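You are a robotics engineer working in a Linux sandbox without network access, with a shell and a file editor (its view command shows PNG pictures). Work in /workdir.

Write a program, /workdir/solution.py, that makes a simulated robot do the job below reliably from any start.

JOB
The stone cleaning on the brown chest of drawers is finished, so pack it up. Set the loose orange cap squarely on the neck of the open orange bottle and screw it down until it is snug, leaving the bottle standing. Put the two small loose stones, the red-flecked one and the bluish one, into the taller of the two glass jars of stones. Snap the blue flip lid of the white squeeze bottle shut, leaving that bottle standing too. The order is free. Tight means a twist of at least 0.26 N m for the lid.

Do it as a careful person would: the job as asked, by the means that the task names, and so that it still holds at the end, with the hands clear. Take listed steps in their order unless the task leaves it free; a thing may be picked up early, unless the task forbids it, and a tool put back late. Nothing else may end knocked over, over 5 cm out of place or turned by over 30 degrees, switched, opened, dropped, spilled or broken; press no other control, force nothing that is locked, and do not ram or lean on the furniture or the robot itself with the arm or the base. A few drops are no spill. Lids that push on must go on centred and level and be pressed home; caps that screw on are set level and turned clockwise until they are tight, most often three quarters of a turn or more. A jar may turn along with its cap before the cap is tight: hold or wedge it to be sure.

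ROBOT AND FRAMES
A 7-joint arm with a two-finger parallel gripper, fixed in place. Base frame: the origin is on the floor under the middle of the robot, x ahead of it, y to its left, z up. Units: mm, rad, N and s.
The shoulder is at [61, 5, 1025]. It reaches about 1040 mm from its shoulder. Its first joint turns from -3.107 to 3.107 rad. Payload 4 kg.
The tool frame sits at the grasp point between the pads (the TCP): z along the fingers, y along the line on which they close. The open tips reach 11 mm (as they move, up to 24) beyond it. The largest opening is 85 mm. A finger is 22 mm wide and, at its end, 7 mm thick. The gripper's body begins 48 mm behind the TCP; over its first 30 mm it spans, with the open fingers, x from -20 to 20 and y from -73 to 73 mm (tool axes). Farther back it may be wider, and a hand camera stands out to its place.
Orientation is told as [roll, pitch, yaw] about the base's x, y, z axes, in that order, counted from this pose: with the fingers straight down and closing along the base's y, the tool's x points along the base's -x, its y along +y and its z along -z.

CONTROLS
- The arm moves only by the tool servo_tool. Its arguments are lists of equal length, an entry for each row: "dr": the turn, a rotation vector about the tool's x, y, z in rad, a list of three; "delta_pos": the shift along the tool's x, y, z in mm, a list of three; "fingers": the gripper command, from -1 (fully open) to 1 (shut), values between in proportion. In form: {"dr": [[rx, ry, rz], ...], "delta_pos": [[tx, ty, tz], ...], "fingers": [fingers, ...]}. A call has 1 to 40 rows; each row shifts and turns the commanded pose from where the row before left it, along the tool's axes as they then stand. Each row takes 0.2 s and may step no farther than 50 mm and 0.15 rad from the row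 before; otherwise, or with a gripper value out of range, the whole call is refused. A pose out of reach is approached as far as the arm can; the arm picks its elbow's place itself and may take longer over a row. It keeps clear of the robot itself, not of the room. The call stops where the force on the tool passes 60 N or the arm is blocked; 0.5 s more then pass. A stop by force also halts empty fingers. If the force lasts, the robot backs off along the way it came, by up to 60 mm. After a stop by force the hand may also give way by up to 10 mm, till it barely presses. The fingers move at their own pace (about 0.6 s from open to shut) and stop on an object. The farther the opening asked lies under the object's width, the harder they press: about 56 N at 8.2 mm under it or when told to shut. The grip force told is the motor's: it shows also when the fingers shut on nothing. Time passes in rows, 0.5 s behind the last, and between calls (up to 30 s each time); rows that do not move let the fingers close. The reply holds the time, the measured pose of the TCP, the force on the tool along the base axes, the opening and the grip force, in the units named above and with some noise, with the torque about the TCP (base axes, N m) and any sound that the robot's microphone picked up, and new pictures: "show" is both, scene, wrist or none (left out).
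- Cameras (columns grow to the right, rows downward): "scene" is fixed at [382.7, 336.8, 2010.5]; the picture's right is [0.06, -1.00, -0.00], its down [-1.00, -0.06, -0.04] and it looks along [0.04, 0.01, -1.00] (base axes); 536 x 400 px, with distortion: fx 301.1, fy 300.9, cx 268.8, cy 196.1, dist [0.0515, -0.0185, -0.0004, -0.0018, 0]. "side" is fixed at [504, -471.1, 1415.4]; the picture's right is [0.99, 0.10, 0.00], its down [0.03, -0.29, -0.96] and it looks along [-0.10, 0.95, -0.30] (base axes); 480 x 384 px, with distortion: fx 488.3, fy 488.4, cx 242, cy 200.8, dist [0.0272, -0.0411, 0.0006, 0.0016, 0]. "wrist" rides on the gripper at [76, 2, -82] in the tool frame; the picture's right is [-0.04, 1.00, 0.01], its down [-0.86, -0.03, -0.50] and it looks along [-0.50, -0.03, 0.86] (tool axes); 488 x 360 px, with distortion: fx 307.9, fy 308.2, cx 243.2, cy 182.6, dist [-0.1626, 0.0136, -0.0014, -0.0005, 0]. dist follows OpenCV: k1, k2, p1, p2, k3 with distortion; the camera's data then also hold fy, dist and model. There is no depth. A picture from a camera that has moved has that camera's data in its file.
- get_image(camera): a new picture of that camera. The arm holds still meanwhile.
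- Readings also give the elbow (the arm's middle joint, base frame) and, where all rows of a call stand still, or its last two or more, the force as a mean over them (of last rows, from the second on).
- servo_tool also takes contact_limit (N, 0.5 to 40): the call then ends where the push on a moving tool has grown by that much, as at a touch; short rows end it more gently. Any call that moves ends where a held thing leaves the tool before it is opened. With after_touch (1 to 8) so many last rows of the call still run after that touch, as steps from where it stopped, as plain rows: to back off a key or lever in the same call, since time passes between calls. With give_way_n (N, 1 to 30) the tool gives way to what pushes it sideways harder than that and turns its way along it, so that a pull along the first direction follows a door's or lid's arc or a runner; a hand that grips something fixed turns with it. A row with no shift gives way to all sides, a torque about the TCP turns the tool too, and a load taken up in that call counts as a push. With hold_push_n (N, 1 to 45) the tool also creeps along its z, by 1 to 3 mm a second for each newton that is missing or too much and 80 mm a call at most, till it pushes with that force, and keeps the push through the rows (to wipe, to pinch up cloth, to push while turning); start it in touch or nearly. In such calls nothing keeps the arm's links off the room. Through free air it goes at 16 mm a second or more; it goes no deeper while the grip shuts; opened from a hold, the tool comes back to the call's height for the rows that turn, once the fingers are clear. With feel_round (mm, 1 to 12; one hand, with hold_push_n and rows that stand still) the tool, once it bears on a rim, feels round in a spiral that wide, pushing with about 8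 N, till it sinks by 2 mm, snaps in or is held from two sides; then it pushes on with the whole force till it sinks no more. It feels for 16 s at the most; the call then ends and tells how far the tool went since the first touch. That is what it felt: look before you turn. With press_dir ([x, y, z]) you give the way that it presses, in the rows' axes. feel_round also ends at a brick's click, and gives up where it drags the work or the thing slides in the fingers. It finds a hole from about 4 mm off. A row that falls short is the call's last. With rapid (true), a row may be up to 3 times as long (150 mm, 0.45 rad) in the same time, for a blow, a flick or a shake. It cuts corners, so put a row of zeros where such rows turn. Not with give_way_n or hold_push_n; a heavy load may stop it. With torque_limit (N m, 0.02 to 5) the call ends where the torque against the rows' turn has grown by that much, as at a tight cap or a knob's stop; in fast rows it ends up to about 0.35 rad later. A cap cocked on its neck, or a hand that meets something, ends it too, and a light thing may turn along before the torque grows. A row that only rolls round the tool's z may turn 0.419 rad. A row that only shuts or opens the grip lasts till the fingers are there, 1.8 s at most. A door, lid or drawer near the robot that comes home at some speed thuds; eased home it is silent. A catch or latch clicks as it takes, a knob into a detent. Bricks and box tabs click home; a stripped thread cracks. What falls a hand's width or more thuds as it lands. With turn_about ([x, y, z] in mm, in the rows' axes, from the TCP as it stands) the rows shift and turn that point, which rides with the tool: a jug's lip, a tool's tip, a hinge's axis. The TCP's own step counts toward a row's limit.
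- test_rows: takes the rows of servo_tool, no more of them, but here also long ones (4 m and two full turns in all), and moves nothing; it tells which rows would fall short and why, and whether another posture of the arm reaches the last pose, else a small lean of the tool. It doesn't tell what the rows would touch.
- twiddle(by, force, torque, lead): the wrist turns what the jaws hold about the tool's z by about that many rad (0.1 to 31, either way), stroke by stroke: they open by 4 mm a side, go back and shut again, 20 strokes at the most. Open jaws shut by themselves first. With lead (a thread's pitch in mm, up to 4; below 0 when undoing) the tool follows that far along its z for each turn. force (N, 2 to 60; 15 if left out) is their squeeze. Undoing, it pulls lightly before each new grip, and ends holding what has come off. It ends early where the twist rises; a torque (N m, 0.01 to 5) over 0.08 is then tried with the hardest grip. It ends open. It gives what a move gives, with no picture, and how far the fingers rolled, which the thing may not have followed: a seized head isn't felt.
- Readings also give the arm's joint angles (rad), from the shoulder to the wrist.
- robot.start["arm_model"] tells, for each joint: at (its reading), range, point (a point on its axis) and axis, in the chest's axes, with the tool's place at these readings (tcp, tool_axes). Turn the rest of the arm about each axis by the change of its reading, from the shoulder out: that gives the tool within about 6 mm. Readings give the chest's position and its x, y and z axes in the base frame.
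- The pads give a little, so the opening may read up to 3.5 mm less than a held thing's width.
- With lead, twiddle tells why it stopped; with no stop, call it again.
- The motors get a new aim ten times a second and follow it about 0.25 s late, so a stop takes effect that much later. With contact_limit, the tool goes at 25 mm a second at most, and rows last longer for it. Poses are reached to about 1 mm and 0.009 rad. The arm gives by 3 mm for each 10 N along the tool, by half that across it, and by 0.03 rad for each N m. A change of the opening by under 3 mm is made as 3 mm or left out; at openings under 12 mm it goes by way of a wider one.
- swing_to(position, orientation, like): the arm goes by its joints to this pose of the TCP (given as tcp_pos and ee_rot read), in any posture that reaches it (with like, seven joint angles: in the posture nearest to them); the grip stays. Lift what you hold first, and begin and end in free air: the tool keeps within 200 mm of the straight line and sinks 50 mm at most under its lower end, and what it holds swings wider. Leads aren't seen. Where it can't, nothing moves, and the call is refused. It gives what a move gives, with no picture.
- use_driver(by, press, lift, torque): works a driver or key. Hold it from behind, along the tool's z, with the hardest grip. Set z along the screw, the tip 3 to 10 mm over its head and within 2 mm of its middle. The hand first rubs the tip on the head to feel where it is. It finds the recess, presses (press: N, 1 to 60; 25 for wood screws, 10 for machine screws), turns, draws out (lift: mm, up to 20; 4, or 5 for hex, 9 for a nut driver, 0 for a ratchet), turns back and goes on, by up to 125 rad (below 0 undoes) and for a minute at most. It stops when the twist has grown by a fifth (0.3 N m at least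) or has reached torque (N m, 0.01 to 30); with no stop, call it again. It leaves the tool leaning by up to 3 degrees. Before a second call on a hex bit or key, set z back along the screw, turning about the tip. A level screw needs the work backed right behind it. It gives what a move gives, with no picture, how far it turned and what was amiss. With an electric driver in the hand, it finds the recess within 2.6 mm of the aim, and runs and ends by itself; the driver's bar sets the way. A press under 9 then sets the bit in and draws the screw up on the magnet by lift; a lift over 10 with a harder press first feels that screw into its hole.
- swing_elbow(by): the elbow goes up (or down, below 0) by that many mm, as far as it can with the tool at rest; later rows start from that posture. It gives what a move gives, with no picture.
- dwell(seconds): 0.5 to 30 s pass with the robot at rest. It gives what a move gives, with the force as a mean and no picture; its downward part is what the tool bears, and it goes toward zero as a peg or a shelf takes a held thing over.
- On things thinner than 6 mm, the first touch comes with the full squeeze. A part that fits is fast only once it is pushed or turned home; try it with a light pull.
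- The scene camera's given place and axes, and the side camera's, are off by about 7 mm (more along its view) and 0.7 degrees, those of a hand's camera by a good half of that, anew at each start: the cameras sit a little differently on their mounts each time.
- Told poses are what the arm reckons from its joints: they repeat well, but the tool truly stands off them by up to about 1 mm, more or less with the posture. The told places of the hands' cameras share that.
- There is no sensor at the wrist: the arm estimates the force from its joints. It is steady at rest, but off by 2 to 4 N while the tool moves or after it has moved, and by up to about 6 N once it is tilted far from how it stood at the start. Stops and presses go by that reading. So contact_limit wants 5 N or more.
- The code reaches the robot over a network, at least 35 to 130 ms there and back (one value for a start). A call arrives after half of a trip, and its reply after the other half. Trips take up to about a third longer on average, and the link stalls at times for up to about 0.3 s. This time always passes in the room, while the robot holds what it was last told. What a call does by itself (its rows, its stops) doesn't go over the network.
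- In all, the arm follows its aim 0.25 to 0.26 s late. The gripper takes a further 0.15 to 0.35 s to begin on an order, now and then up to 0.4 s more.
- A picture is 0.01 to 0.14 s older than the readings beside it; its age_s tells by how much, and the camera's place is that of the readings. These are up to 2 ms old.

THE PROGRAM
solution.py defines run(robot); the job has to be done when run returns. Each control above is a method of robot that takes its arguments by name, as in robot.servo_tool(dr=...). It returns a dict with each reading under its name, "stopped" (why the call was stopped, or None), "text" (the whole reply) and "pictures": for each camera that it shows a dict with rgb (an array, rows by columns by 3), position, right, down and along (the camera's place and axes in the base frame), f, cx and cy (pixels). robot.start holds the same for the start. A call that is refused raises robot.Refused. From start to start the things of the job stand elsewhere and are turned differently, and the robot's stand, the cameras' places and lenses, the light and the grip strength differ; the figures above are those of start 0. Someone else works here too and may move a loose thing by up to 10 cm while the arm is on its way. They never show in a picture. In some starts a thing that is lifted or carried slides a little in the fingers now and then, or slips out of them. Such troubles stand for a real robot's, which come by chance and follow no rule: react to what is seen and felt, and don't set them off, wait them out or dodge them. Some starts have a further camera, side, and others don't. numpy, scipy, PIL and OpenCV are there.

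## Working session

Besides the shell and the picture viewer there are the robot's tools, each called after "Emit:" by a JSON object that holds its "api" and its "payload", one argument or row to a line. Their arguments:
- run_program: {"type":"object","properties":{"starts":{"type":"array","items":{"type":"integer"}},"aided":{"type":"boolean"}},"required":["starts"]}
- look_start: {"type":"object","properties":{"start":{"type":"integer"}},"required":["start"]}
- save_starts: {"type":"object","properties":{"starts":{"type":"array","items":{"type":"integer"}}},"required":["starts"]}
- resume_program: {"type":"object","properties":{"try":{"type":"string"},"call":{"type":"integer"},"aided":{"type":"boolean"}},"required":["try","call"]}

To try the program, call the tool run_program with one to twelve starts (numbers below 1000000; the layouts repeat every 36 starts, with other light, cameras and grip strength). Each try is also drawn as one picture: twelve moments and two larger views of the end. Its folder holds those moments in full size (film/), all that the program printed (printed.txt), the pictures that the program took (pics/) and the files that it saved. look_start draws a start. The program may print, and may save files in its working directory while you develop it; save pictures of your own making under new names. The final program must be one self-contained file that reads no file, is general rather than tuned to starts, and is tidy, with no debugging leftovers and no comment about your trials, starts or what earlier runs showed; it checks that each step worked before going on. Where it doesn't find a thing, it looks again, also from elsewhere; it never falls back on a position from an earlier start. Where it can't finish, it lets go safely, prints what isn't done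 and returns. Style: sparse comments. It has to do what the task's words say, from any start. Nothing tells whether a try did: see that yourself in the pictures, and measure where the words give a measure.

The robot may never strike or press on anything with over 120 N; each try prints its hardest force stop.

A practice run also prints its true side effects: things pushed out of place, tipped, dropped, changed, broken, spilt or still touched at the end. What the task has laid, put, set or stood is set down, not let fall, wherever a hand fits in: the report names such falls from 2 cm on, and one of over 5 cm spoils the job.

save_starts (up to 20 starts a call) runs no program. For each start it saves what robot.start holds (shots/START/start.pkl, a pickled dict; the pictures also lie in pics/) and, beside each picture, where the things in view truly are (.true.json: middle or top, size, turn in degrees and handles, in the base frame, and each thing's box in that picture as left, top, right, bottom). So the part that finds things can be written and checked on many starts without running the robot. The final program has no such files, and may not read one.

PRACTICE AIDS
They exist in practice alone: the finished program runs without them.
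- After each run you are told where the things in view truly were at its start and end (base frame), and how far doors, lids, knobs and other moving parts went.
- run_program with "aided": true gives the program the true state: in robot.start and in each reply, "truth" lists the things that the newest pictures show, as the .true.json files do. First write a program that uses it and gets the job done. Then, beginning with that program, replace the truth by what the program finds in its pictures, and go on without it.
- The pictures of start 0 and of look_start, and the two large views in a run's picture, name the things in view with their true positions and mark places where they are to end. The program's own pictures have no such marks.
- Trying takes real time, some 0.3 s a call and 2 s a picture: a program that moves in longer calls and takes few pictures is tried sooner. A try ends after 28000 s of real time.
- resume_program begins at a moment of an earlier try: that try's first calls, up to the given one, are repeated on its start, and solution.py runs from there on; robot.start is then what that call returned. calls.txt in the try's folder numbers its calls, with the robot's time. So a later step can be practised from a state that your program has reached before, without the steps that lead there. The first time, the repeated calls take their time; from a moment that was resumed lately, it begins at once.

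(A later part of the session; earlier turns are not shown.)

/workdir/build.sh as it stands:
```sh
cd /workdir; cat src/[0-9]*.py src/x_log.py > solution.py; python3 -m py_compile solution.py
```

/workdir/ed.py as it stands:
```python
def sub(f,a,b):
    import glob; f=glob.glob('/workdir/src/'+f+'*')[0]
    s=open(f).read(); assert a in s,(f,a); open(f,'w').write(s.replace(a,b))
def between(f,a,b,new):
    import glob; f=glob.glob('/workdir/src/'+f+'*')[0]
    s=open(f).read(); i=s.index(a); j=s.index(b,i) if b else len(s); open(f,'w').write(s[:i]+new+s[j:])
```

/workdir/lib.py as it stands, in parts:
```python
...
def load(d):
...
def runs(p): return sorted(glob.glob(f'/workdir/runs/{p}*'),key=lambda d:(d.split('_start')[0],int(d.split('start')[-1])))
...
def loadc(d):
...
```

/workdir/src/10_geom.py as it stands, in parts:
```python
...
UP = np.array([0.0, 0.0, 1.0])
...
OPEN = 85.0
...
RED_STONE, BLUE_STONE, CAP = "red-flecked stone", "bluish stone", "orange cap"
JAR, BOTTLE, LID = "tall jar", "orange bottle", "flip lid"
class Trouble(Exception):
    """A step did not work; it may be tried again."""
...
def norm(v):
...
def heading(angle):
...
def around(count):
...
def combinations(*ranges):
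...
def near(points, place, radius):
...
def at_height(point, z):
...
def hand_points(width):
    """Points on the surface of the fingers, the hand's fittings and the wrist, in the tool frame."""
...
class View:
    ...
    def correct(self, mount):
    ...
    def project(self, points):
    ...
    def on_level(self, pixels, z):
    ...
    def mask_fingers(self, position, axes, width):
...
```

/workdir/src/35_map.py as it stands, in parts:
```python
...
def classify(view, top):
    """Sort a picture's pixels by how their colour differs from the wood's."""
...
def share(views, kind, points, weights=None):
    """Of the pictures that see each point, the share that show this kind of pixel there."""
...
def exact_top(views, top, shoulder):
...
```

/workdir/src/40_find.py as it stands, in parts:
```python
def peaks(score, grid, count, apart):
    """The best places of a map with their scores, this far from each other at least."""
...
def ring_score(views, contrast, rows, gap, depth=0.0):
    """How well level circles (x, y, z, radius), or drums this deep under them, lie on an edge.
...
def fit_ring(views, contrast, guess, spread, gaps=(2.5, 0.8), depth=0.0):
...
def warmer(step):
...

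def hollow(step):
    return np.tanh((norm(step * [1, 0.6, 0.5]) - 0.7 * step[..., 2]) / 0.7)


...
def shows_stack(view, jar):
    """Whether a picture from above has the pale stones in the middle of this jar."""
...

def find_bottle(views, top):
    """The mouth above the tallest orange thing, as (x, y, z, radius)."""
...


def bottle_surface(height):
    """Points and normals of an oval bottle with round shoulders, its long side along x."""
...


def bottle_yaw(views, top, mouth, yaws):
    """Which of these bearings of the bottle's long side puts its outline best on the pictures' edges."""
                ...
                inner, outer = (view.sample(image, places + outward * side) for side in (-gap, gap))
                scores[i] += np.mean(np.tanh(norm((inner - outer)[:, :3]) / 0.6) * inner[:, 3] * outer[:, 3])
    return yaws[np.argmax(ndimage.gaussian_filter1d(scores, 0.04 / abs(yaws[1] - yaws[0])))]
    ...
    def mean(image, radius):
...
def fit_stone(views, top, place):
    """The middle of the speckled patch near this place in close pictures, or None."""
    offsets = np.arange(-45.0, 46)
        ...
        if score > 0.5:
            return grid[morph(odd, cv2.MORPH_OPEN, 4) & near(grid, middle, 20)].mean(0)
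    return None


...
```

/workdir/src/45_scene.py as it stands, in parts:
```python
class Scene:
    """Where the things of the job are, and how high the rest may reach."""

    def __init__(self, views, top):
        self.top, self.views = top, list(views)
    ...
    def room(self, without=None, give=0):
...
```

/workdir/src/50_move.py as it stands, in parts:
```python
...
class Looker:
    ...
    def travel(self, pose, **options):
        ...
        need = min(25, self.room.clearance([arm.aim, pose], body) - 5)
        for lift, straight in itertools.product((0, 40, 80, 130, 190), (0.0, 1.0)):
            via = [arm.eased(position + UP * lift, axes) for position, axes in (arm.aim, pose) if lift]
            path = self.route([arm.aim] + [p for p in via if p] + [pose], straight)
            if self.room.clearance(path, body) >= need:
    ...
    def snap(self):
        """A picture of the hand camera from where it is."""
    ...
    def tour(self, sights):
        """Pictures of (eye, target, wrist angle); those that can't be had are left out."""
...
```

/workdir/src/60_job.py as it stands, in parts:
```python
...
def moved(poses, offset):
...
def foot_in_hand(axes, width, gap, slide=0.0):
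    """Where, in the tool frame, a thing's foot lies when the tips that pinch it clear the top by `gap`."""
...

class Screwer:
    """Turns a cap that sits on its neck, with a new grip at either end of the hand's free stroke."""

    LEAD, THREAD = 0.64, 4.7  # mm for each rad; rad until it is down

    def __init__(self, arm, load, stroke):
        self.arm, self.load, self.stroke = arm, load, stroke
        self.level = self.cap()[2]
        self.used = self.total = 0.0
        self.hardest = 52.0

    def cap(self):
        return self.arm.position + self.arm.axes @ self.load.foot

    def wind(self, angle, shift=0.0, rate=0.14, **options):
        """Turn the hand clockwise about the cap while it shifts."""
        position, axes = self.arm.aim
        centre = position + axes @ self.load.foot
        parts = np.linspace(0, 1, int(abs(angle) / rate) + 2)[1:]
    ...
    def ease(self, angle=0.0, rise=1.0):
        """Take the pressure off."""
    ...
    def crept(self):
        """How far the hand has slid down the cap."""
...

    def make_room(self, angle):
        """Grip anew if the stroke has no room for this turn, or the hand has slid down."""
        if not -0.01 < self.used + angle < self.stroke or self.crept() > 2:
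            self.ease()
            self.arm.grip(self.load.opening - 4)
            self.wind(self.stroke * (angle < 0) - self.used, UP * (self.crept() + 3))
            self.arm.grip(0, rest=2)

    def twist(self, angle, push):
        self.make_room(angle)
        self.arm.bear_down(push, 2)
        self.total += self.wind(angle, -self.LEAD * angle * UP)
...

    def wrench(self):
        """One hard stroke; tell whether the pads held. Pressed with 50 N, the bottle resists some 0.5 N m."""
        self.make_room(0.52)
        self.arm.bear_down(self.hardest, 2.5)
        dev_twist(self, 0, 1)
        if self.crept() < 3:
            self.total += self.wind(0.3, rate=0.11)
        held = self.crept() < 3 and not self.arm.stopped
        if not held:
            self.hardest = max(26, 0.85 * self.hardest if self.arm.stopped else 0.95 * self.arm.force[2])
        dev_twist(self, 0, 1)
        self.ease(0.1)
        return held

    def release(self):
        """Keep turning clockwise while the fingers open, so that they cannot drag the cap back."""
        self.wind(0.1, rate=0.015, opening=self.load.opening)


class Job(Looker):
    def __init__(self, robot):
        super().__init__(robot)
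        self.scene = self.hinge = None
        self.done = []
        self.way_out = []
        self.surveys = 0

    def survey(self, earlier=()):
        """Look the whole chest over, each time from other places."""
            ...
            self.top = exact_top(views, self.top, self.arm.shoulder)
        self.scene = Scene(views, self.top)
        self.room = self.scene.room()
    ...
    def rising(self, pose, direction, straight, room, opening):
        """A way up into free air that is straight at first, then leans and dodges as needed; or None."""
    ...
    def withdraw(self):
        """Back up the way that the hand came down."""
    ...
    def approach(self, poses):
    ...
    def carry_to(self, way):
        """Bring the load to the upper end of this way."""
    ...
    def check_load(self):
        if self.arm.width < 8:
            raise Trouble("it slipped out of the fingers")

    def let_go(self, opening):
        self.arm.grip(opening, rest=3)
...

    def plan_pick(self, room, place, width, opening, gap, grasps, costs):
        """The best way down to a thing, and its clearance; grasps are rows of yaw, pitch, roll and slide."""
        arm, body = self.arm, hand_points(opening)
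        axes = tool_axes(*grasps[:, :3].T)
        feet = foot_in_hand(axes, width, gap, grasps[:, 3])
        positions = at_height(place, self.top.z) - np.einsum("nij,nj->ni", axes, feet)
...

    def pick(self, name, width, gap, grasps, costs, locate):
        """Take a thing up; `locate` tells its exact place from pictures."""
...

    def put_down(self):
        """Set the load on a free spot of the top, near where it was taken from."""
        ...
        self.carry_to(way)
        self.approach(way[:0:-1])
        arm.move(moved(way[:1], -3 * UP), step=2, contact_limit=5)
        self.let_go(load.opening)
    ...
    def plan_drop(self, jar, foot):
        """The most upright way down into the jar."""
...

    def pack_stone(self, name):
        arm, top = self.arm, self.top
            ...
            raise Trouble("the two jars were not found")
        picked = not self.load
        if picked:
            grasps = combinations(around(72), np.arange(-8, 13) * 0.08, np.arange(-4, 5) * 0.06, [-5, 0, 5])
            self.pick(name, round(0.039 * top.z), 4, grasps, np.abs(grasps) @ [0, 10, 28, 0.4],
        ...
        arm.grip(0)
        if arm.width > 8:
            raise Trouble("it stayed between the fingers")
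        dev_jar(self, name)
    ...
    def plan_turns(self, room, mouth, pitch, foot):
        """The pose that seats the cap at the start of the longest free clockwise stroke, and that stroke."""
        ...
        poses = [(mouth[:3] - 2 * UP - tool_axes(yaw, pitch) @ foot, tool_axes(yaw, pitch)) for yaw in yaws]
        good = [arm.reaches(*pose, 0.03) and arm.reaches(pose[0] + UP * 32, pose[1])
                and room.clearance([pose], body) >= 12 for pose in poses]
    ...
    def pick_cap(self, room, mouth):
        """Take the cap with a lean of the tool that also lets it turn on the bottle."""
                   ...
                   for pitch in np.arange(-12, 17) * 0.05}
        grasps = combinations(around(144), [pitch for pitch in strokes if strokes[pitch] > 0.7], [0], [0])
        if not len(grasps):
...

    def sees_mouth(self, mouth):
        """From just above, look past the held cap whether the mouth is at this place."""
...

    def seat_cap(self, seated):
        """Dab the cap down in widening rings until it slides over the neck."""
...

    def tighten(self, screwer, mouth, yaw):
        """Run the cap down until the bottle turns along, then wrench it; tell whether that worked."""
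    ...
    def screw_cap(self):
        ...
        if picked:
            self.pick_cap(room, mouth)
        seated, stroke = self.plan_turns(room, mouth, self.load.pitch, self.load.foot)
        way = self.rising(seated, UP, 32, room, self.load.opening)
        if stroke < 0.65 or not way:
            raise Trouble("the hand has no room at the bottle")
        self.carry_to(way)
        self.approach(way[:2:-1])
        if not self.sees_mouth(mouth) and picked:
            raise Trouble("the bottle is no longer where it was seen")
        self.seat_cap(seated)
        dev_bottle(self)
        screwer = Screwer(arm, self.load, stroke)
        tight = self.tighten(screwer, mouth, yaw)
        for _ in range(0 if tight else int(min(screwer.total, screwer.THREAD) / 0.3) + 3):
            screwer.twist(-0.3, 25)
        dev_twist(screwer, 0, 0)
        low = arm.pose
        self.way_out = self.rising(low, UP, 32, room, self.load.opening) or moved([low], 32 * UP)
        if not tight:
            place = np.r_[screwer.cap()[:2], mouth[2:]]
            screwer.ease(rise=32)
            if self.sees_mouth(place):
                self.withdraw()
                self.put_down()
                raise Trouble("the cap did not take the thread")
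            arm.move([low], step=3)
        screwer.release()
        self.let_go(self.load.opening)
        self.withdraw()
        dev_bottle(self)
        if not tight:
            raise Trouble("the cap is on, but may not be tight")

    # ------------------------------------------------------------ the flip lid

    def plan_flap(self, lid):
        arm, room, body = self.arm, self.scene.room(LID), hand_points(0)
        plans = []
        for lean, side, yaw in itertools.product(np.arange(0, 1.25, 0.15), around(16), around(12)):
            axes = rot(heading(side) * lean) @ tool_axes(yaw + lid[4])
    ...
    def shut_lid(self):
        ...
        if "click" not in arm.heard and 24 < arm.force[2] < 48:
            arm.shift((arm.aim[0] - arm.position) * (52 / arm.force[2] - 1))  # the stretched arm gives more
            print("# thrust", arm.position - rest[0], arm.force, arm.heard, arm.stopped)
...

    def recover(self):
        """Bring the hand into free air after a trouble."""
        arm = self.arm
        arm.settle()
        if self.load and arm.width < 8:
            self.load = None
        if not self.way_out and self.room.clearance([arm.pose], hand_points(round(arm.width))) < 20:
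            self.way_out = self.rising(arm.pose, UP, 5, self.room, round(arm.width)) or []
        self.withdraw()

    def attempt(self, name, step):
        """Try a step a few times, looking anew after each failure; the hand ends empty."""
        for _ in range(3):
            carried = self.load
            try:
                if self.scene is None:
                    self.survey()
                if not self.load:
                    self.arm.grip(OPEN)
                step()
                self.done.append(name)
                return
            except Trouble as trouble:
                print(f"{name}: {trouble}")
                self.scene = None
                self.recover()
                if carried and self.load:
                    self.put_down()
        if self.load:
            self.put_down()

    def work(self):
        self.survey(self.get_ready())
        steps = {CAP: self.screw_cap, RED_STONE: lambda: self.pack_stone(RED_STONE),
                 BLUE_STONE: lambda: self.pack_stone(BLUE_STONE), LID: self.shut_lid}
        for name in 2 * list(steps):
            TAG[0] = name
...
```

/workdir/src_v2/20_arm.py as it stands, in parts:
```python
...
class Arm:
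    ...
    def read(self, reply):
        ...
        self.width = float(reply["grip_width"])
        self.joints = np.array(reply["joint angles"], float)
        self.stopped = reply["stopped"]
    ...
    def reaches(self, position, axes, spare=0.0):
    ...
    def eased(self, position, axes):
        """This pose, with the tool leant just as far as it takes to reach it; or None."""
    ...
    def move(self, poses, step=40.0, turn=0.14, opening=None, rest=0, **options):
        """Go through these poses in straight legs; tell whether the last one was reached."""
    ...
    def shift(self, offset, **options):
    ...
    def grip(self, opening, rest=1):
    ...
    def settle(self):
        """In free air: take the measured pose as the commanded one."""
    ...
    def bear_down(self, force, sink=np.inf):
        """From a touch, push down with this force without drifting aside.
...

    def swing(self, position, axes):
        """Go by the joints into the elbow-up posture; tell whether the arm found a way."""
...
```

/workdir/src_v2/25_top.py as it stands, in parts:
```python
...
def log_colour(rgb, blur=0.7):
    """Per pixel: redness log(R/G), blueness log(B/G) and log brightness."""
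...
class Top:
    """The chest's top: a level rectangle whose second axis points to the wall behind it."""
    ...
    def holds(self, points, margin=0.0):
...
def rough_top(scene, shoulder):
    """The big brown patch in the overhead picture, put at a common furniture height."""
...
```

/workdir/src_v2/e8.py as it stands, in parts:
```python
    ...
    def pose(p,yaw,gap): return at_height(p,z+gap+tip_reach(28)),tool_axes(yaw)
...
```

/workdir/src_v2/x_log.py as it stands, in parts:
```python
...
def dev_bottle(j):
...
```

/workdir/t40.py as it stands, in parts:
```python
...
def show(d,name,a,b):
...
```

```bash
cd /workdir && cat > t48.py <<'E'
from t42 import *
def edge(s): return 0.5*(np.tanh(norm(s)/.25)+warmer(s/2))
for d in runs('020')+runs('021'):
    d=d.split('/')[-1]; m=np.load('cache/'+d+'.npy'); E=[]
    for v in held(d):
        if v.t['tilt']>9: continue
        v.correct(m); v.tint=log_colour(v.rgb); v.mask_fingers(*v.pose,v.width); h=v.t['size'][2]; r=v.width/2
        sl=np.arange(-20,20,.25); rows=np.c_[v.t['centre']+UP*(h/2-1)-np.outer(sl,v.pose[1][:,2]),0*sl+r-.5]
        E.append([sl[np.argmax(ring_score([v],c,rows,1.0,h-2))] for c in (more_orange,warmer,edge,lambda s:np.tanh(norm(s)/.4))])
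    print(d,len(E),'p%.1f'%v.pose[1][2,0],np.min(E,0),np.max(E,0))
E
time python t48.py
```

```text
020_start1 20 p-0.2 [ -2.2  -3.5 -15.8 -10. ] [2.2 2.5 2.5 1.2]
020_start11 20 p-0.5 [-20.  -20.   -0.5  -2.8] [3.2 1.2 1.8 1.8]
020_start3600 21 p-0.0 [-10.5 -14.8 -14.  -20. ] [2.  2.  2.5 2.8]
020_start3614 21 p-0.3 [-14.2  -2.8  -2.8  -4. ] [1.2 1.2 1.2 1.2]
020_start3619 21 p0.0 [-20.   -1.2  -1.8  -4.8] [1.5 2.5 2.5 1. ]
021_start1 22 p-0.2 [ -3.  -20.  -15.8 -10.2] [2. 2. 2. 2.]
021_start3 21 p-0.1 [-1.  -1.8 -0.8 -1.8] [0.8 1.2 0.8 0.8]
021_start4 37 p0.5 [-20.    4.8  -3.2 -16.5] [0.5 7.8 7.5 7. ]
021_start6 31 p0.0 [-19.  -19.5 -20.  -20. ] [ 2.5  2.5  2.5 19.8]
021_start9 21 p-0.1 [-17.5   0.   -0.5  -2.8] [4.  4.2 4.2 2.8]
021_start13 20 p-0.5 [ -2.   -1.   -0.8 -20. ] [1.2 2.  1.2 0.8]
021_start15 21 p-0.2 [-4.  -2.  -4.  -5.2] [2.2 2.2 2.2 1.5]
real	0m4.298s
user	0m4.209s
sys	0m0.200s
```

```bash
cd /workdir && python - <<'E'
s=open('t48.py').read()
s=s.replace("np.arange(-20,20,.25)","np.arange(-24,20,.25)").replace("[sl[np.argmax(ring_score([v],c,rows,1.0,h-2))] for c in (more_orange,warmer,edge,lambda s:np.tanh(norm(s)/.4))]","[sl[np.argmax(ring_score([v],edge,rows,1.0,h-2)+ring_score([v],edge,rows,2.0,h-2))],v.t['foot_top_z'][0]]")
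s=s.replace("np.min(E,0),np.max(E,0)","' '.join(('%.0f' if z<min(e[1] for e in E)+15 else '(%.1f)')%e for e,z in E)")
open('t48.py','w').write(s)
E
python t48.py
```

```text
020_start1 20 p-0.2 (-14.0) (-3.5) -20 2 2 2 3 2 -10 -11 0 2 1 0 -1 -0 0 2 -0 -0
020_start11 20 p-0.5 (-0.5) -20 -20 1 0 1 1 1 1 -0 1 0 0 -0 -0 0 -0 1 -0 1
020_start3600 21 p-0.0 (-15.0) (-23.0) 2 2 1 2 0 2 1 0 0 1 1 2 2 2 3 2 2 0 -22
020_start3614 21 p-0.3 (-1.5) (-2.0) 0 -1 -1 -1 -1 -14 -14 0 0 1 0 1 0 1 -0 -0 -1 -0 0
020_start3619 21 p0.0 (-16.2) (-0.2) 0 0 2 2 1 -13 0 -22 2 2 1 0 1 0 2 0 1 0 0
021_start1 22 p-0.2 (-24.0) (-4.2) -16 1 2 -16 -16 -12 -13 -13 -2 -0 -1 -0 -2 -0 0 0 2 -1 -1 2
021_start3 21 p-0.1 (0.2) (-0.8) 0 0 1 1 1 -0 0 -0 0 1 -0 -1 -0 -0 1 0 1 1 0
021_start4 37 p0.5 (6.2) (6.5) (7.0) (5.8) 6 6 6 6 (7.5) (-22.0) (5.0) (5.5) (6.0) (-3.8) (5.0) (6.2) (-0.5) (6.8) 7 6 7 6 7 7 6 7 6 6 6 6 6 6 5 7 6 6 7
021_start6 31 p0.0 (-18.8) (-2.0) (-1.2) (-2.8) (-19.5) (-3.8) (-24.0) (-2.0) (-2.5) (-1.2) (-15.0) (-0.8) -10 2 2 2 3 3 -7 -8 -8 1 0 0 0 0 0 1 1 -24 1
021_start9 21 p-0.1 (-24.0) (-0.8) 2 2 2 3 -17 -17 -18 5 3 3 2 4 2 3 1 2 0 3 2
021_start13 20 p-0.5 (0.8) 1 0 0 1 0 0 -0 -0 -1 1 0 0 1 1 1 1 0 0 1
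021_start15 21 p-0.2 (-15.2) (-2.0) 0 -1 -1 -0 1 1 1 2 3 2 3 2 1 2 0 2 1 1 0
```

```bash
cd /workdir && sed -i 's/v.mask_fingers(\*v.pose,v.width); //' t48.py && python t48.py | tr -d '()' | cut -c1-200
```

```text
020_start1 20 p-0.2 -0.8 -1.2 -1 0 1 0 0 1 0 0 -0 1 0 0 -1 0 -0 -0 -0 -1
020_start11 20 p-0.5 -0.2 0 0 0 0 1 0 0 -0 -0 1 0 1 -0 0 -0 -0 0 -0 1
020_start3600 21 p-0.0 0.0 -0.2 -1 1 0 0 1 1 0 0 0 0 0 -1 16 -1 2 1 1 -0 2
020_start3614 21 p-0.3 -0.8 -1.2 0 0 0 -0 0 -0 2 0 0 1 0 1 0 2 -0 -0 0 -0 0
020_start3619 21 p0.0 -1.2 -0.5 0 -0 0 0 0 0 -1 1 1 1 0 0 1 0 0 0 0 0 0
021_start1 22 p-0.2 -0.8 -0.8 0 0 0 0 0 -0 -0 -1 -1 0 -0 -0 -2 -0 -0 -1 0 -0 -1 -1
021_start3 21 p-0.1 -0.2 -0.5 0 0 1 1 0 -0 0 -0 0 1 -1 -0 -0 -0 0 1 1 0 0
021_start4 37 p0.5 -2.2 -1.5 -1.2 -2.0 -2 -2 -2 -2 0.0 -0.5 -1.5 -1.2 -1.8 -2.5 -3.0 -1.8 -1.5 -1.8 -2 -2 -1 -2 -2 -1 -1 -1 -1 -1 -0 -0 -1 -1 -0 0 -2 -1 -0
021_start6 31 p0.0 0.5 0.0 -0.5 0.2 1.2 -1.0 0.2 -0.8 -0.5 0.2 0.2 -0.8 1 1 1 1 2 2 1 1 0 1 0 -1 -1 -1 -0 0 0 -1 -0
021_start9 21 p-0.1 1.2 0.8 1 2 2 1 2 2 2 1 2 1 2 2 2 2 0 2 0 2 2
021_start13 20 p-0.5 0.5 1 0 -0 1 0 0 -0 -0 -1 0 0 -0 1 0 1 1 1 0 1
021_start15 21 p-0.2 0.5 -1.2 0 -0 -0 1 0 0 0 1 2 2 2 0 0 1 -0 1 1 0 0
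```

```bash
cd /workdir && grep -A60 "^@ JAR" runs/021_start9/out.txt | grep "plan 39\|width\|plan 48" | cut -c1-70 | head -24; python - <<'E'
from t40 import *
L=pickle.load(open('runs/021_start9/log.pkl','rb'))
I=[i for i,l in enumerate(L) if l[1]==BLUE_STONE and l[2].get('fingers')==[1,1]]
show('021_start9','sodalite stone',I[0]-2,I[0]+2); show('021_start9','sodalite stone',I[-1]-2,I[-1]+2)
E
grep -A30 "^@ JAR" runs/021_start13/out.txt | grep -v '^# \[\|urn' | cut -c1-120| head -16; python t21.py 021_start13 blu 0 8 | cut -c1-170
```

```text
# plan 48 [2.62 0.08 0.   5.  ] -0.9 [ 0.8   0.85  0.    1.4  -0.1   0
# plan 39 [ 2.27 -0.08 -0.24 -5.  ] 1.2 [0.94 0.72 0.   1.71 0.28 0.51
# plan 39 [ 2.27 -0.16 -0.24  0.  ] 3.9 [0.98 0.73 0.   1.7  0.41 0.56
# width 0.0
# plan 48 [ 2.27 -0.16 -0.24  0.  ] 1.8 [0.98 0.72 0.   1.71 0.42 0.56
# plan 39 [ 2.27 -0.16 -0.24  0.  ] 2.3 [0.98 0.72 0.   1.71 0.42 0.56
# width 0.0
# plan 48 [ 2.27 -0.16 -0.18  0.  ] 1.5 [0.97 0.75 0.   1.64 0.34 0.64
# plan 39 [ 0.61  0.4  -0.24  5.  ] 3.9 [ 1.09  0.72  0.    1.81  0.87
# width 0.0
# plan 48 [2.62 0.08 0.06 0.  ] -0.5 [ 0.81  0.87  0.    1.34 -0.07  1
226 418 se 3 9 [416.  416.5 803.6] F 0.2 w 39.2 0.1 [ 1. -0. 28.] 0 
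227 419 se 1  [416.  416.4 803.7] F 0.4 w 35.2 0.1 [ 1. -0. 28.] 0 
228 420 se 2  [416.6 417.6 808.1] F 6.4 w 0.0 71.5 [-1. -6. 30.] 10 
229 422 se 1  [416.5 417.2 808. ] F 0.2 w 38.8 0.1 [-1. -6. 31.] 0 
458 1033 se 3 9 [418.9 400.  801.8] F 1.3 w 39.6 0.1 [ 4.  0. 25.] 0 
459 1034 se 1  [418.8 400.  801.9] F 1.3 w 35.6 0.1 [ 4.  0. 25.] 0 
460 1036 se 2  [419.6 402.1 807.7] F 8.9 w 0.0 64.9 [-4. -5. 33.] 1 
461 1037 se 1  [419.6 401.9 807.6] F 0.7 w 38.8 0.1 [ -6. -17.  32.] 0 
@ JAR k0.99 [-6.  2. 10.] to [array([-6.,  2., 10.])] stack [(0, 1, 0), (1, -3, 0), (2, 2, 0), (-2, -5, 0), (2, -1, 0), 
# stone 1.0
@ err bluish s [-0.5 -1.7]
# plan 47 [ 5.06 -0.08  0.    0.  ] 2.1 [-0.03  0.81  0.    1.57 -0.1   0.8  -1.12]
# plan 38 [ 2.44  0.16 -0.12  5.  ] 4.3 [-0.11  0.83  0.    1.53 -0.25  0.87  2.71]
# give 0
bluish stone: the hand has no free way
@ z 0.25 [480. 195.] {'blu': 1, 'ora': 58, 'fli': 29, 'tal': 1}
# the hand has no free way
bluish stone: too few pictures
@ z 0.25 [480. 195.] {'red': 329, 'blu': 2, 'ora': 28, 'fli': 23, 'tal': 2}
# stone 1.0
@ err bluish s [-0.5  -2.11]
# plan 47 [ 4.71 -0.08 -0.06  0.  ] 7.6 [-0.03  0.82  0.    1.52 -0.1   0.86 -1.47]
# plan 38 [ 4.71 -0.08 -0.06  0.  ] 7.6 [-0.03  0.82  0.    1.52 -0.1   0.86 -1.47]
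# give 0
168 servo 1 {} [ 459.5  -68.1 1072.2] [-2.  2.  1.] [-0.16  0.23  0.02  1.51 -0.    1.4   0.7 ] 85.2 joints allow a turn about the tool's z of: [4.712, -2.443]
169 servo 4 {} [ 538.9   32.2 1041.6] [-2.  2.  1.] [-0.1   0.24 -0.11  1.64 -0.11  1.    0.88] 85.2 joints allow a turn about the tool's z of: [4.189, -3.316]
170 servo 1 {'show': 'wrist'} [ 538.7   32.4 1041.6] [-2.  2.  1.] [-0.1   0.24 -0.11  1.64 -0.11  1.    0.88] 85.2 joints allow a turn about the tool's z of: [4.189, -3.
171 servo 14 {} [ 540.6   13.  1038.2] [-1.  1. -1.] [ 0.31  0.24  0.2   1.67  0.17  0.97 -0.96] 85.2 joints allow a turn about the tool's z of: [2.269, -4.887]
172 servo 1 {'show': 'wrist'} [ 540.6   13.1 1038. ] [-1.  1. -1.] [ 0.31  0.24  0.2   1.67  0.17  0.97 -0.96] 85.2 joints allow a turn about the tool's z of: [2.269, -4.
173 servo 1 {} [ 540.6   13.1 1038.1] [-1.  1. -1.] [ 0.31  0.24  0.2   1.67  0.17  0.97 -0.96] 37.6 joints allow a turn about the tool's z of: [2.269, -4.887]
174 servo 1 {} [ 540.6   13.1 1038. ] [-1.  1. -1.] [ 0.31  0.24  0.2   1.67  0.17  0.97 -0.96] 37.6 joints allow a turn about the tool's z of: [2.269, -4.887]
175 servo 1 {} [ 540.6   13.1 1038.1] [-1.  0. -1.] [ 0.31  0.24  0.2   1.67  0.17  0.97 -0.96] 85.2 joints allow a turn about the tool's z of: [2.269, -4.887]
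```

```bash
cd /workdir && python - <<'E'
from ed import *
sub('40_','np.mean(np.tanh(norm((inner - outer)[:, :3]) / 0.6) * inner[:, 3] * outer[:, 3])','np.mean((np.tanh(norm((inner - outer)[:, :3]) / 0.6) - 0.4) * inner[:, 3] * outer[:, 3])')
sub('40_','''def hollow(step):''','''def warm_edge(step):
    return (np.tanh(norm(step) / 0.25) + warmer(step / 2)) / 2


def hollow(step):''')
between('40_','def find_bottle','def bottle_surface','''def find_bottle(views, top, capped):
    """The mouth above the tallest orange thing, as (x, y, z, radius)."""
    grid = top.grid(4.0, -10)
    column = np.mean([share(views, "orange", grid + UP * top.z * h) for h in (0.19, 0.22, 0.25, 0.27)], 0)
    contrast, cap = (more_orange, [0, 0, 20, 3]) if capped else (hollow, 0)
    mouths = []
    for place, filled in peaks(cv2.GaussianBlur(column, (0, 0), 3), grid, 3, 60):
        guess = np.array([*place[:2], 1.29 * top.z, 0.0213 * top.z]) + cap
        ring, score = fit_ring(views, contrast, guess, [14, 14, 20 * (not capped), 3 * (not capped)], (4.0, 2.0))
        mouths.append((score * filled, ring - cap))
    print("#", [round(float(j[0]), 2) for j in mouths])
    score, ring = max(mouths, key=lambda mouth: mouth[0], default=(0, None))
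    return ring if score > 0.12 else None


''')
sub('45_','def __init__(self, views, top):','def __init__(self, views, top, capped=False):')
sub('45_','find_bottle(views, top)','find_bottle(views, top, capped)')
sub('60_','Scene(views, self.top)','Scene(views, self.top, CAP in self.done)')
between('50_','        for lift, straight in','            path = self.route','''        lifts = [UP * up - self.top.back * out for up, out in
                 ((0, 0), (40, 0), (80, 0), (60, 50), (130, 0), (120, 100), (190, 0), (190, 150))]
        for lift, straight in itertools.product(lifts, (0.0, 1.0)):
            via = [arm.eased(position + lift, axes) for position, axes in (arm.aim, pose) if lift.any()]
''')
sub('40_','''    """The middle of the speckled patch near this place in close pictures, or None."""''','''    """The points of the speckled patch near this place in close pictures."""''')
sub('40_','''near(grid, middle, 20)].mean(0)
    return None
''','''near(grid, middle, 21)]
    raise Trouble("it is not where it was seen")
''')
sub('20_','''        self.joints = np''','''        self.holding = self.width > 8 and reply["gripper_force"] > 5
        self.joints = np''')
sub('20_','''    def swing(''','''    def thrust(self, force):
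        """The shift that raises the present push to this force; a stretched arm gives too much to keep it up."""
        return (self.aim[0] - self.position) * (force / max(self.force[2], force / 2.1) - 1)

    def swing(''')
sub('60_','''            arm.shift((arm.aim[0] - arm.position) * (52 / arm.force[2] - 1))  # the stretched arm gives more''','''            arm.shift(arm.thrust(52))''')
sub('60_','if self.arm.width < 8:\n            raise Trouble("it slipped','if not self.arm.holding:\n            raise Trouble("it slipped')

between('60_','class Screwer','    def cap(self)','''class Screwer:
    """Turns a cap that sits on its neck, with a new grip at either end of the hand's free stroke."""

    LEAD, THREAD = 0.64, 4.7  # mm for each rad; rad until it is down

    def __init__(self, arm, foot, stroke):
        self.arm, self.foot, self.stroke = arm, foot, stroke
        self.level, self.opening = self.cap()[2], arm.width + 15
        self.used = self.total = 0.0
        self.hardest = 52.0

''')
sub('60_','self.arm.axes @ self.load.foot\n\n    def wind','self.arm.axes @ self.foot\n\n    def wind')
sub('60_','centre = position + axes @ self.load.foot','centre = position + axes @ self.foot')
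between('60_','    def make_room','    def twist','''    def make_room(self, angle):
        """Grip anew if the stroke has no room for this turn, or the grip has slid."""
        if not (-0.01 < self.used + angle < self.stroke and -7 < self.crept() < 2 and self.arm.holding):
            self.ease()
            self.arm.grip(self.opening)
            self.wind(self.stroke * (angle < 0) - self.used, UP * (self.crept() + 3))
            self.arm.grip(0, rest=2)
            if not self.arm.holding:
                raise Trouble("the fingers lost the cap")

''')
between('60_','    def wrench','class Job','''    def wrench(self):
        """One hard stroke; tell whether the pads held. Pressed with 50 N, the bottle resists some 0.5 N m."""
        arm = self.arm
        self.make_room(0.62)
        arm.bear_down(self.hardest, 2.5)
        dev_twist(self, 0, 1)
        if self.crept() < 3:
            self.total += self.wind(0.3, rate=0.11)
        held = self.crept() < 3 and not arm.stopped
        dev_twist(self, 0, 1)
        if not held:
            self.hardest = max(26, 0.85 * self.hardest if arm.stopped else 0.95 * arm.force[2])
        elif arm.force[2] < self.hardest - 10:
            self.wind(0.12, arm.thrust(self.hardest))
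            dev_twist(self, 0, 1)
        self.ease(0.1)
        return held

    def release(self):
        """Keep turning clockwise while the fingers open, so that they cannot drag the cap back."""
        self.wind(0.1, rate=0.015, opening=self.opening)


''')
between('60_','    def pick(self','    def put_down','''    def look_at(self, name):
        """Two close pictures of a small thing, and its rough place."""
        if name not in self.scene.small:
            raise Trouble("it was not found")
        place = self.scene.small[name]
        views = self.tour([(place + self.top.along * side + UP * 0.5 * self.top.z, place, 0) for side in (-70, 40)])
        self.scene.views += views
        return views, place

    def pick(self, name, place, width, grasps, costs, locate):
        """Take a thing up; `locate` tells its exact place from a last picture."""
        arm, scene = self.arm, self.scene
        dev_err(name, place)
        for spare, give, need in ((18, 0, 9), (9, 0, 1.5), (9, 1, 1.5), (9, 2, 1.5), (9, 3, -1.5)):
            load, clearance = self.plan_pick(scene.room(name, give), place, width, width + spare, grasps, costs)
            if clearance > need:
                break
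        else:
            raise Trouble("the hand has no room at it")
        print("# give", give)
        arm.grip(load.opening)
        self.travel(load.way[-1])
        way = self.way_out = load.way
        self.approach(way[:2:-1])
        offset = locate([self.snap()], place) - place
        dev_err(name, place + offset)
        if norm(offset) > max(clearance, 6):
            raise Trouble("it is no longer where it was seen")
        arm.aim = arm.pose
        way[:4] = moved(way[:4], offset)
        if not arm.move(way[2::-1], step=6, contact_limit=7) and norm(arm.position - way[0][0]) > 5:
            raise Trouble("the hand did not get down to it")
        arm.grip(width + 5)
        arm.grip(0, rest=2)
        print("# width", arm.width)
        if not 0.5 * width < arm.width < width + 8:
            arm.grip(load.opening)
            raise Trouble("the fingers missed it")
        self.load = load
        del scene.small[name]
        self.withdraw()
        self.check_load()

''')
sub('60_','def plan_pick(self, room, place, width, opening, gap, grasps, costs):','def plan_pick(self, room, place, width, opening, grasps, costs):')
sub('60_','rows of yaw, pitch, roll and slide.','rows of yaw, pitch, roll, slide and gap.')
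sub('60_','foot_in_hand(axes, width, gap, grasps[:, 3])','foot_in_hand(axes, width, grasps[:, 4], grasps[:, 3])')
between('60_','    def pack_stone','        self.approach(way[:0:-1])\n        arm.move(moved(way[:1], 14','''    def pick_stone(self, name):
        """Take a stone, across its narrow side if there is room, for there it cannot twist out."""
        views, place = self.look_at(name)
        patch = fit_stone(views, self.top, place)
        grasps = combinations(around(72), np.arange(-8, 13) * 0.08, np.arange(-3, 4) * 0.05, [-5, 0, 5], [4])
        grasps[:, 4] -= 18 * np.abs(grasps[:, 2])
        spans = np.ptp(patch @ heading(around(72) + np.pi / 2).T, axis=0)
        costs = np.abs(grasps) @ [0, 10, 28, 0.4, 0] + 0.8 * np.interp(grasps[:, 0], around(72), spans - spans.min())
        self.pick(name, patch.mean(0), round(0.039 * self.top.z), grasps, costs,
                  lambda views, place: fit_stone(views, self.top, place).mean(0))

    def pack_stone(self, name):
        arm = self.arm
        if len(self.scene.jars) < 2:
            raise Trouble("the two jars were not found")
        self.pick_stone(name)
        jar = self.scene.jars[0]
        way = self.plan_drop(jar, self.load.foot)
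        self.carry_to(way)
        if not shows_stack(self.snap(), jar):
            self.doubt(JAR, jar)
''')
sub('60_','''    def let_go(''','''    def doubt(self, name, place):
        """A thing seems to have moved: look anew, unless a new look has just put it in the same place."""
        earlier, self.doubted[name] = self.doubted.get(name), place.copy()
        if earlier is None or not near(place, earlier, 4):
            raise Trouble("the " + name + " is no longer where it was seen")

    def let_go(''')
sub('60_','        self.done = []\n','        self.done = []\n        self.doubted = {}\n')
sub('60_','        if arm.width > 8:\n            raise Trouble("it stayed','        if arm.holding:\n            raise Trouble("it stayed')
between('60_','        grasps = combinations(around(144)','    def sees_mouth','''        grasps = combinations(around(144), [pitch for pitch in strokes if strokes[pitch] > 0.7], [0], [0], [6])
        if not len(grasps):
            raise Trouble("the hand has no room at the bottle")

        def locate(views, place):
            guess = [*place[:2], self.top.z + height - 1, width / 2]
            ring, score = fit_ring(views, more_orange, guess, [9, 9, 0, 2], depth=height - 2)
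            print("# cap", ring - guess, score)
            if score < 0.45:
                raise Trouble("it is not where it was seen")
            return ring[:3]

        costs = np.array([22 * abs(pitch) + 4 / strokes[pitch] for pitch in grasps[:, 1]])
        self.pick(CAP, locate(*self.look_at(CAP)), width, grasps, costs, locate)

    def follow_cap(self):
        """Look whether the level cap has slid along the fingers, and keep its foot up to date."""
        arm, view = self.arm, self.snap()
        view.usable[:] = True
        slides, height = np.arange(-12, 24, 0.25), 0.61 * arm.width
        feet = self.load.foot - np.outer(slides, UP)
        rings = np.insert(arm.position + feet @ arm.axes.T + UP * (height - 1), 3, arm.width / 2 - 0.5, 1)
        best = np.argmax(sum(ring_score([view], warm_edge, rings, gap, height - 2) for gap in (1, 2))
                         - 0.005 * np.abs(slides))
        print("# slid", slides[best])
        if abs(slides[best]) > 2.5:
            self.load = self.load._replace(foot=feet[best])

''')
between('60_','    def seat_cap','    def tighten','''    def seat_cap(self, mouth, axes):
        """Dab the cap down in widening rings until it slides over the neck."""
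        arm = self.arm
        for offset in [0 * UP, *heading(around(6)) * 1.1, *heading(around(12)) * 2.1]:
            seated = [(mouth[:3] + offset - axes @ self.load.foot, axes)]
            arm.move(moved(seated, 21 * UP), step=5, contact_limit=9)
            arm.move(moved(seated, -18 * UP), step=2, contact_limit=6)
            touched = arm.stopped
            self.check_load()
            self.follow_cap()
            if touched and (arm.position + arm.axes @ self.load.foot)[2] < mouth[2] + 6:
                print("# seat", offset[:2], arm.position - seated[0][0])
                return
            arm.shift(4 * UP)
            arm.settle()
        raise Trouble("the cap did not go over the neck")

''')
between('60_','''        picked = not self.load
        if picked:
            self.pick_cap''','    # ------------------------------------------------------------ the flip lid','''        self.pick_cap(room, mouth)
        load = self.load._replace(opening=round(arm.width) + 15)
        seated, stroke = self.plan_turns(room, mouth, load.pitch, load.foot)
        way = self.rising(seated, UP, 36, room, load.opening)
        if stroke < 0.65 or not way:
            raise Trouble("the hand has no room at the bottle")
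        self.carry_to(way)
        self.approach(way[:2:-1])
        self.follow_cap()
        if not self.sees_mouth(mouth):
            self.doubt(BOTTLE, mouth)
        self.seat_cap(mouth, seated[1])
        arm.grip(load.opening)  # it settles squarely on the neck
        arm.shift(arm.axes @ (self.load.foot - load.foot))
        arm.grip(0, rest=2)
        self.load = load
        self.check_load()
        dev_bottle(self)
        screwer = Screwer(arm, load.foot, stroke)
        tight = self.tighten(screwer, mouth, yaw)
        for _ in range(0 if tight else int(min(screwer.total, screwer.THREAD) / 0.3) + 3):
            screwer.twist(-0.3, 25)
        dev_twist(screwer, 0, 0)
        low = arm.pose
        self.way_out = self.rising(low, UP, 36, room, load.opening) or moved([low], 36 * UP)
        if not tight:
            place = np.r_[screwer.cap()[:2], mouth[2:]]
            screwer.ease(rise=32)
            if self.sees_mouth(place):
                raise Trouble("the cap did not take the thread")
            arm.move([low], step=3)
        screwer.release()
        self.let_go(load.opening)
        self.withdraw()
        dev_bottle(self)
        if not tight:
            raise Trouble("the cap is on, but may not be tight")

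''')
sub('60_','arm.reaches(pose[0] + UP * 32, pose[1])','arm.reaches(pose[0] + UP * 36, pose[1])')
between('60_','    def recover','    def work','''    def recover(self):
        """After a trouble, bring the hand into free air and set down what it holds."""
        arm = self.arm
        for again in range(4):
            try:
                arm.settle()
                if not arm.holding:
                    self.load = None
                if not self.way_out and self.room.clearance([arm.pose], hand_points(round(arm.width))) < 20:
                    self.way_out = self.rising(arm.pose, UP, 5, self.room, round(arm.width)) or []
                self.withdraw()
                if self.load and again:
                    self.survey()
                if self.load:
                    self.put_down()
                return
            except Trouble as trouble:
                print("while backing off:", trouble)
        raise Trouble("the hand does not get free")

    def attempt(self, name, step):
        """Try a step a few times, looking anew after each failure; the hand ends empty."""
        for _ in range(3):
            try:
                if self.scene is None:
                    self.survey()
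                self.arm.grip(OPEN)
                step()
                self.done.append(name)
                return
            except Trouble as trouble:
                print(f"{name}: {trouble}")
                self.recover()
                self.scene = None

''')
E
sh build.sh; cat > t49.py <<'E'
from lib import *
def surveys(d):
    arm,V,S,T=loadc(d); z0=T['tall jar']['foot_top_z'][0]; top=rough_top(S[0],arm.shoulder)
    top=Top(S[0].on_level(S[0].project(top.grid(10.).reshape(-1,3)),z0),z0,arm.shoulder)
    for v in V: classify(v,top)
    top=exact_top(V[1:16],top,arm.shoulder)
    return arm,V,top
if __name__=='__main__':
  for d in ('021_start9','021_start13'):
    arm,V,top=surveys('/workdir/runs/'+d); W=[v for v in V if v.tag==BLUE_STONE and v.width>80]
    for i in range(0,len(W)-12,13)[:4]:
        vs=W[i+2:i+13]; b=vs[-1].T['cleaner bottle']; m=find_bottle(vs,top,True)
        print(d,m[:3]-at_height(b['centre'],b['foot_top_z'][1]-15),np.degrees(bottle_yaw(vs,top,m,np.arange(-.2,3.4,.05))).round(),b['yaw'])
E
python t49.py
```

```text
# [0.18, 0.04, 0.05]
021_start9 [-1.3  2.6  2.4] 155.0 -24.0
# [0.26, 0.06, 0.03]
021_start9 [-0.5  3.8  2.4] 152.0 -24.0
# [0.16, 0.03, 0.04]
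021_start9 [-2.   2.8  2.4] 155.0 -24.0
# [0.23, 0.05, 0.04]
021_start9 [-1.2  1.8  2.4] 158.0 -24.0
# [0.23, 0.07, 0.04]
021_start13 [ 0.4  1.  -1.9] 20.0 21.0
# [0.15, 0.02, 0.04]
021_start13 [-1.7 -0.4 -1.9] 20.0 21.0
# [0.19, 0.07, 0.02]
021_start13 [17.3  0.2 -1.9] 166.0 21.0
# [0.14, 0.04, 0.04]
021_start13 [-1.6 -0.5 -1.9] 20.0 21.0
```

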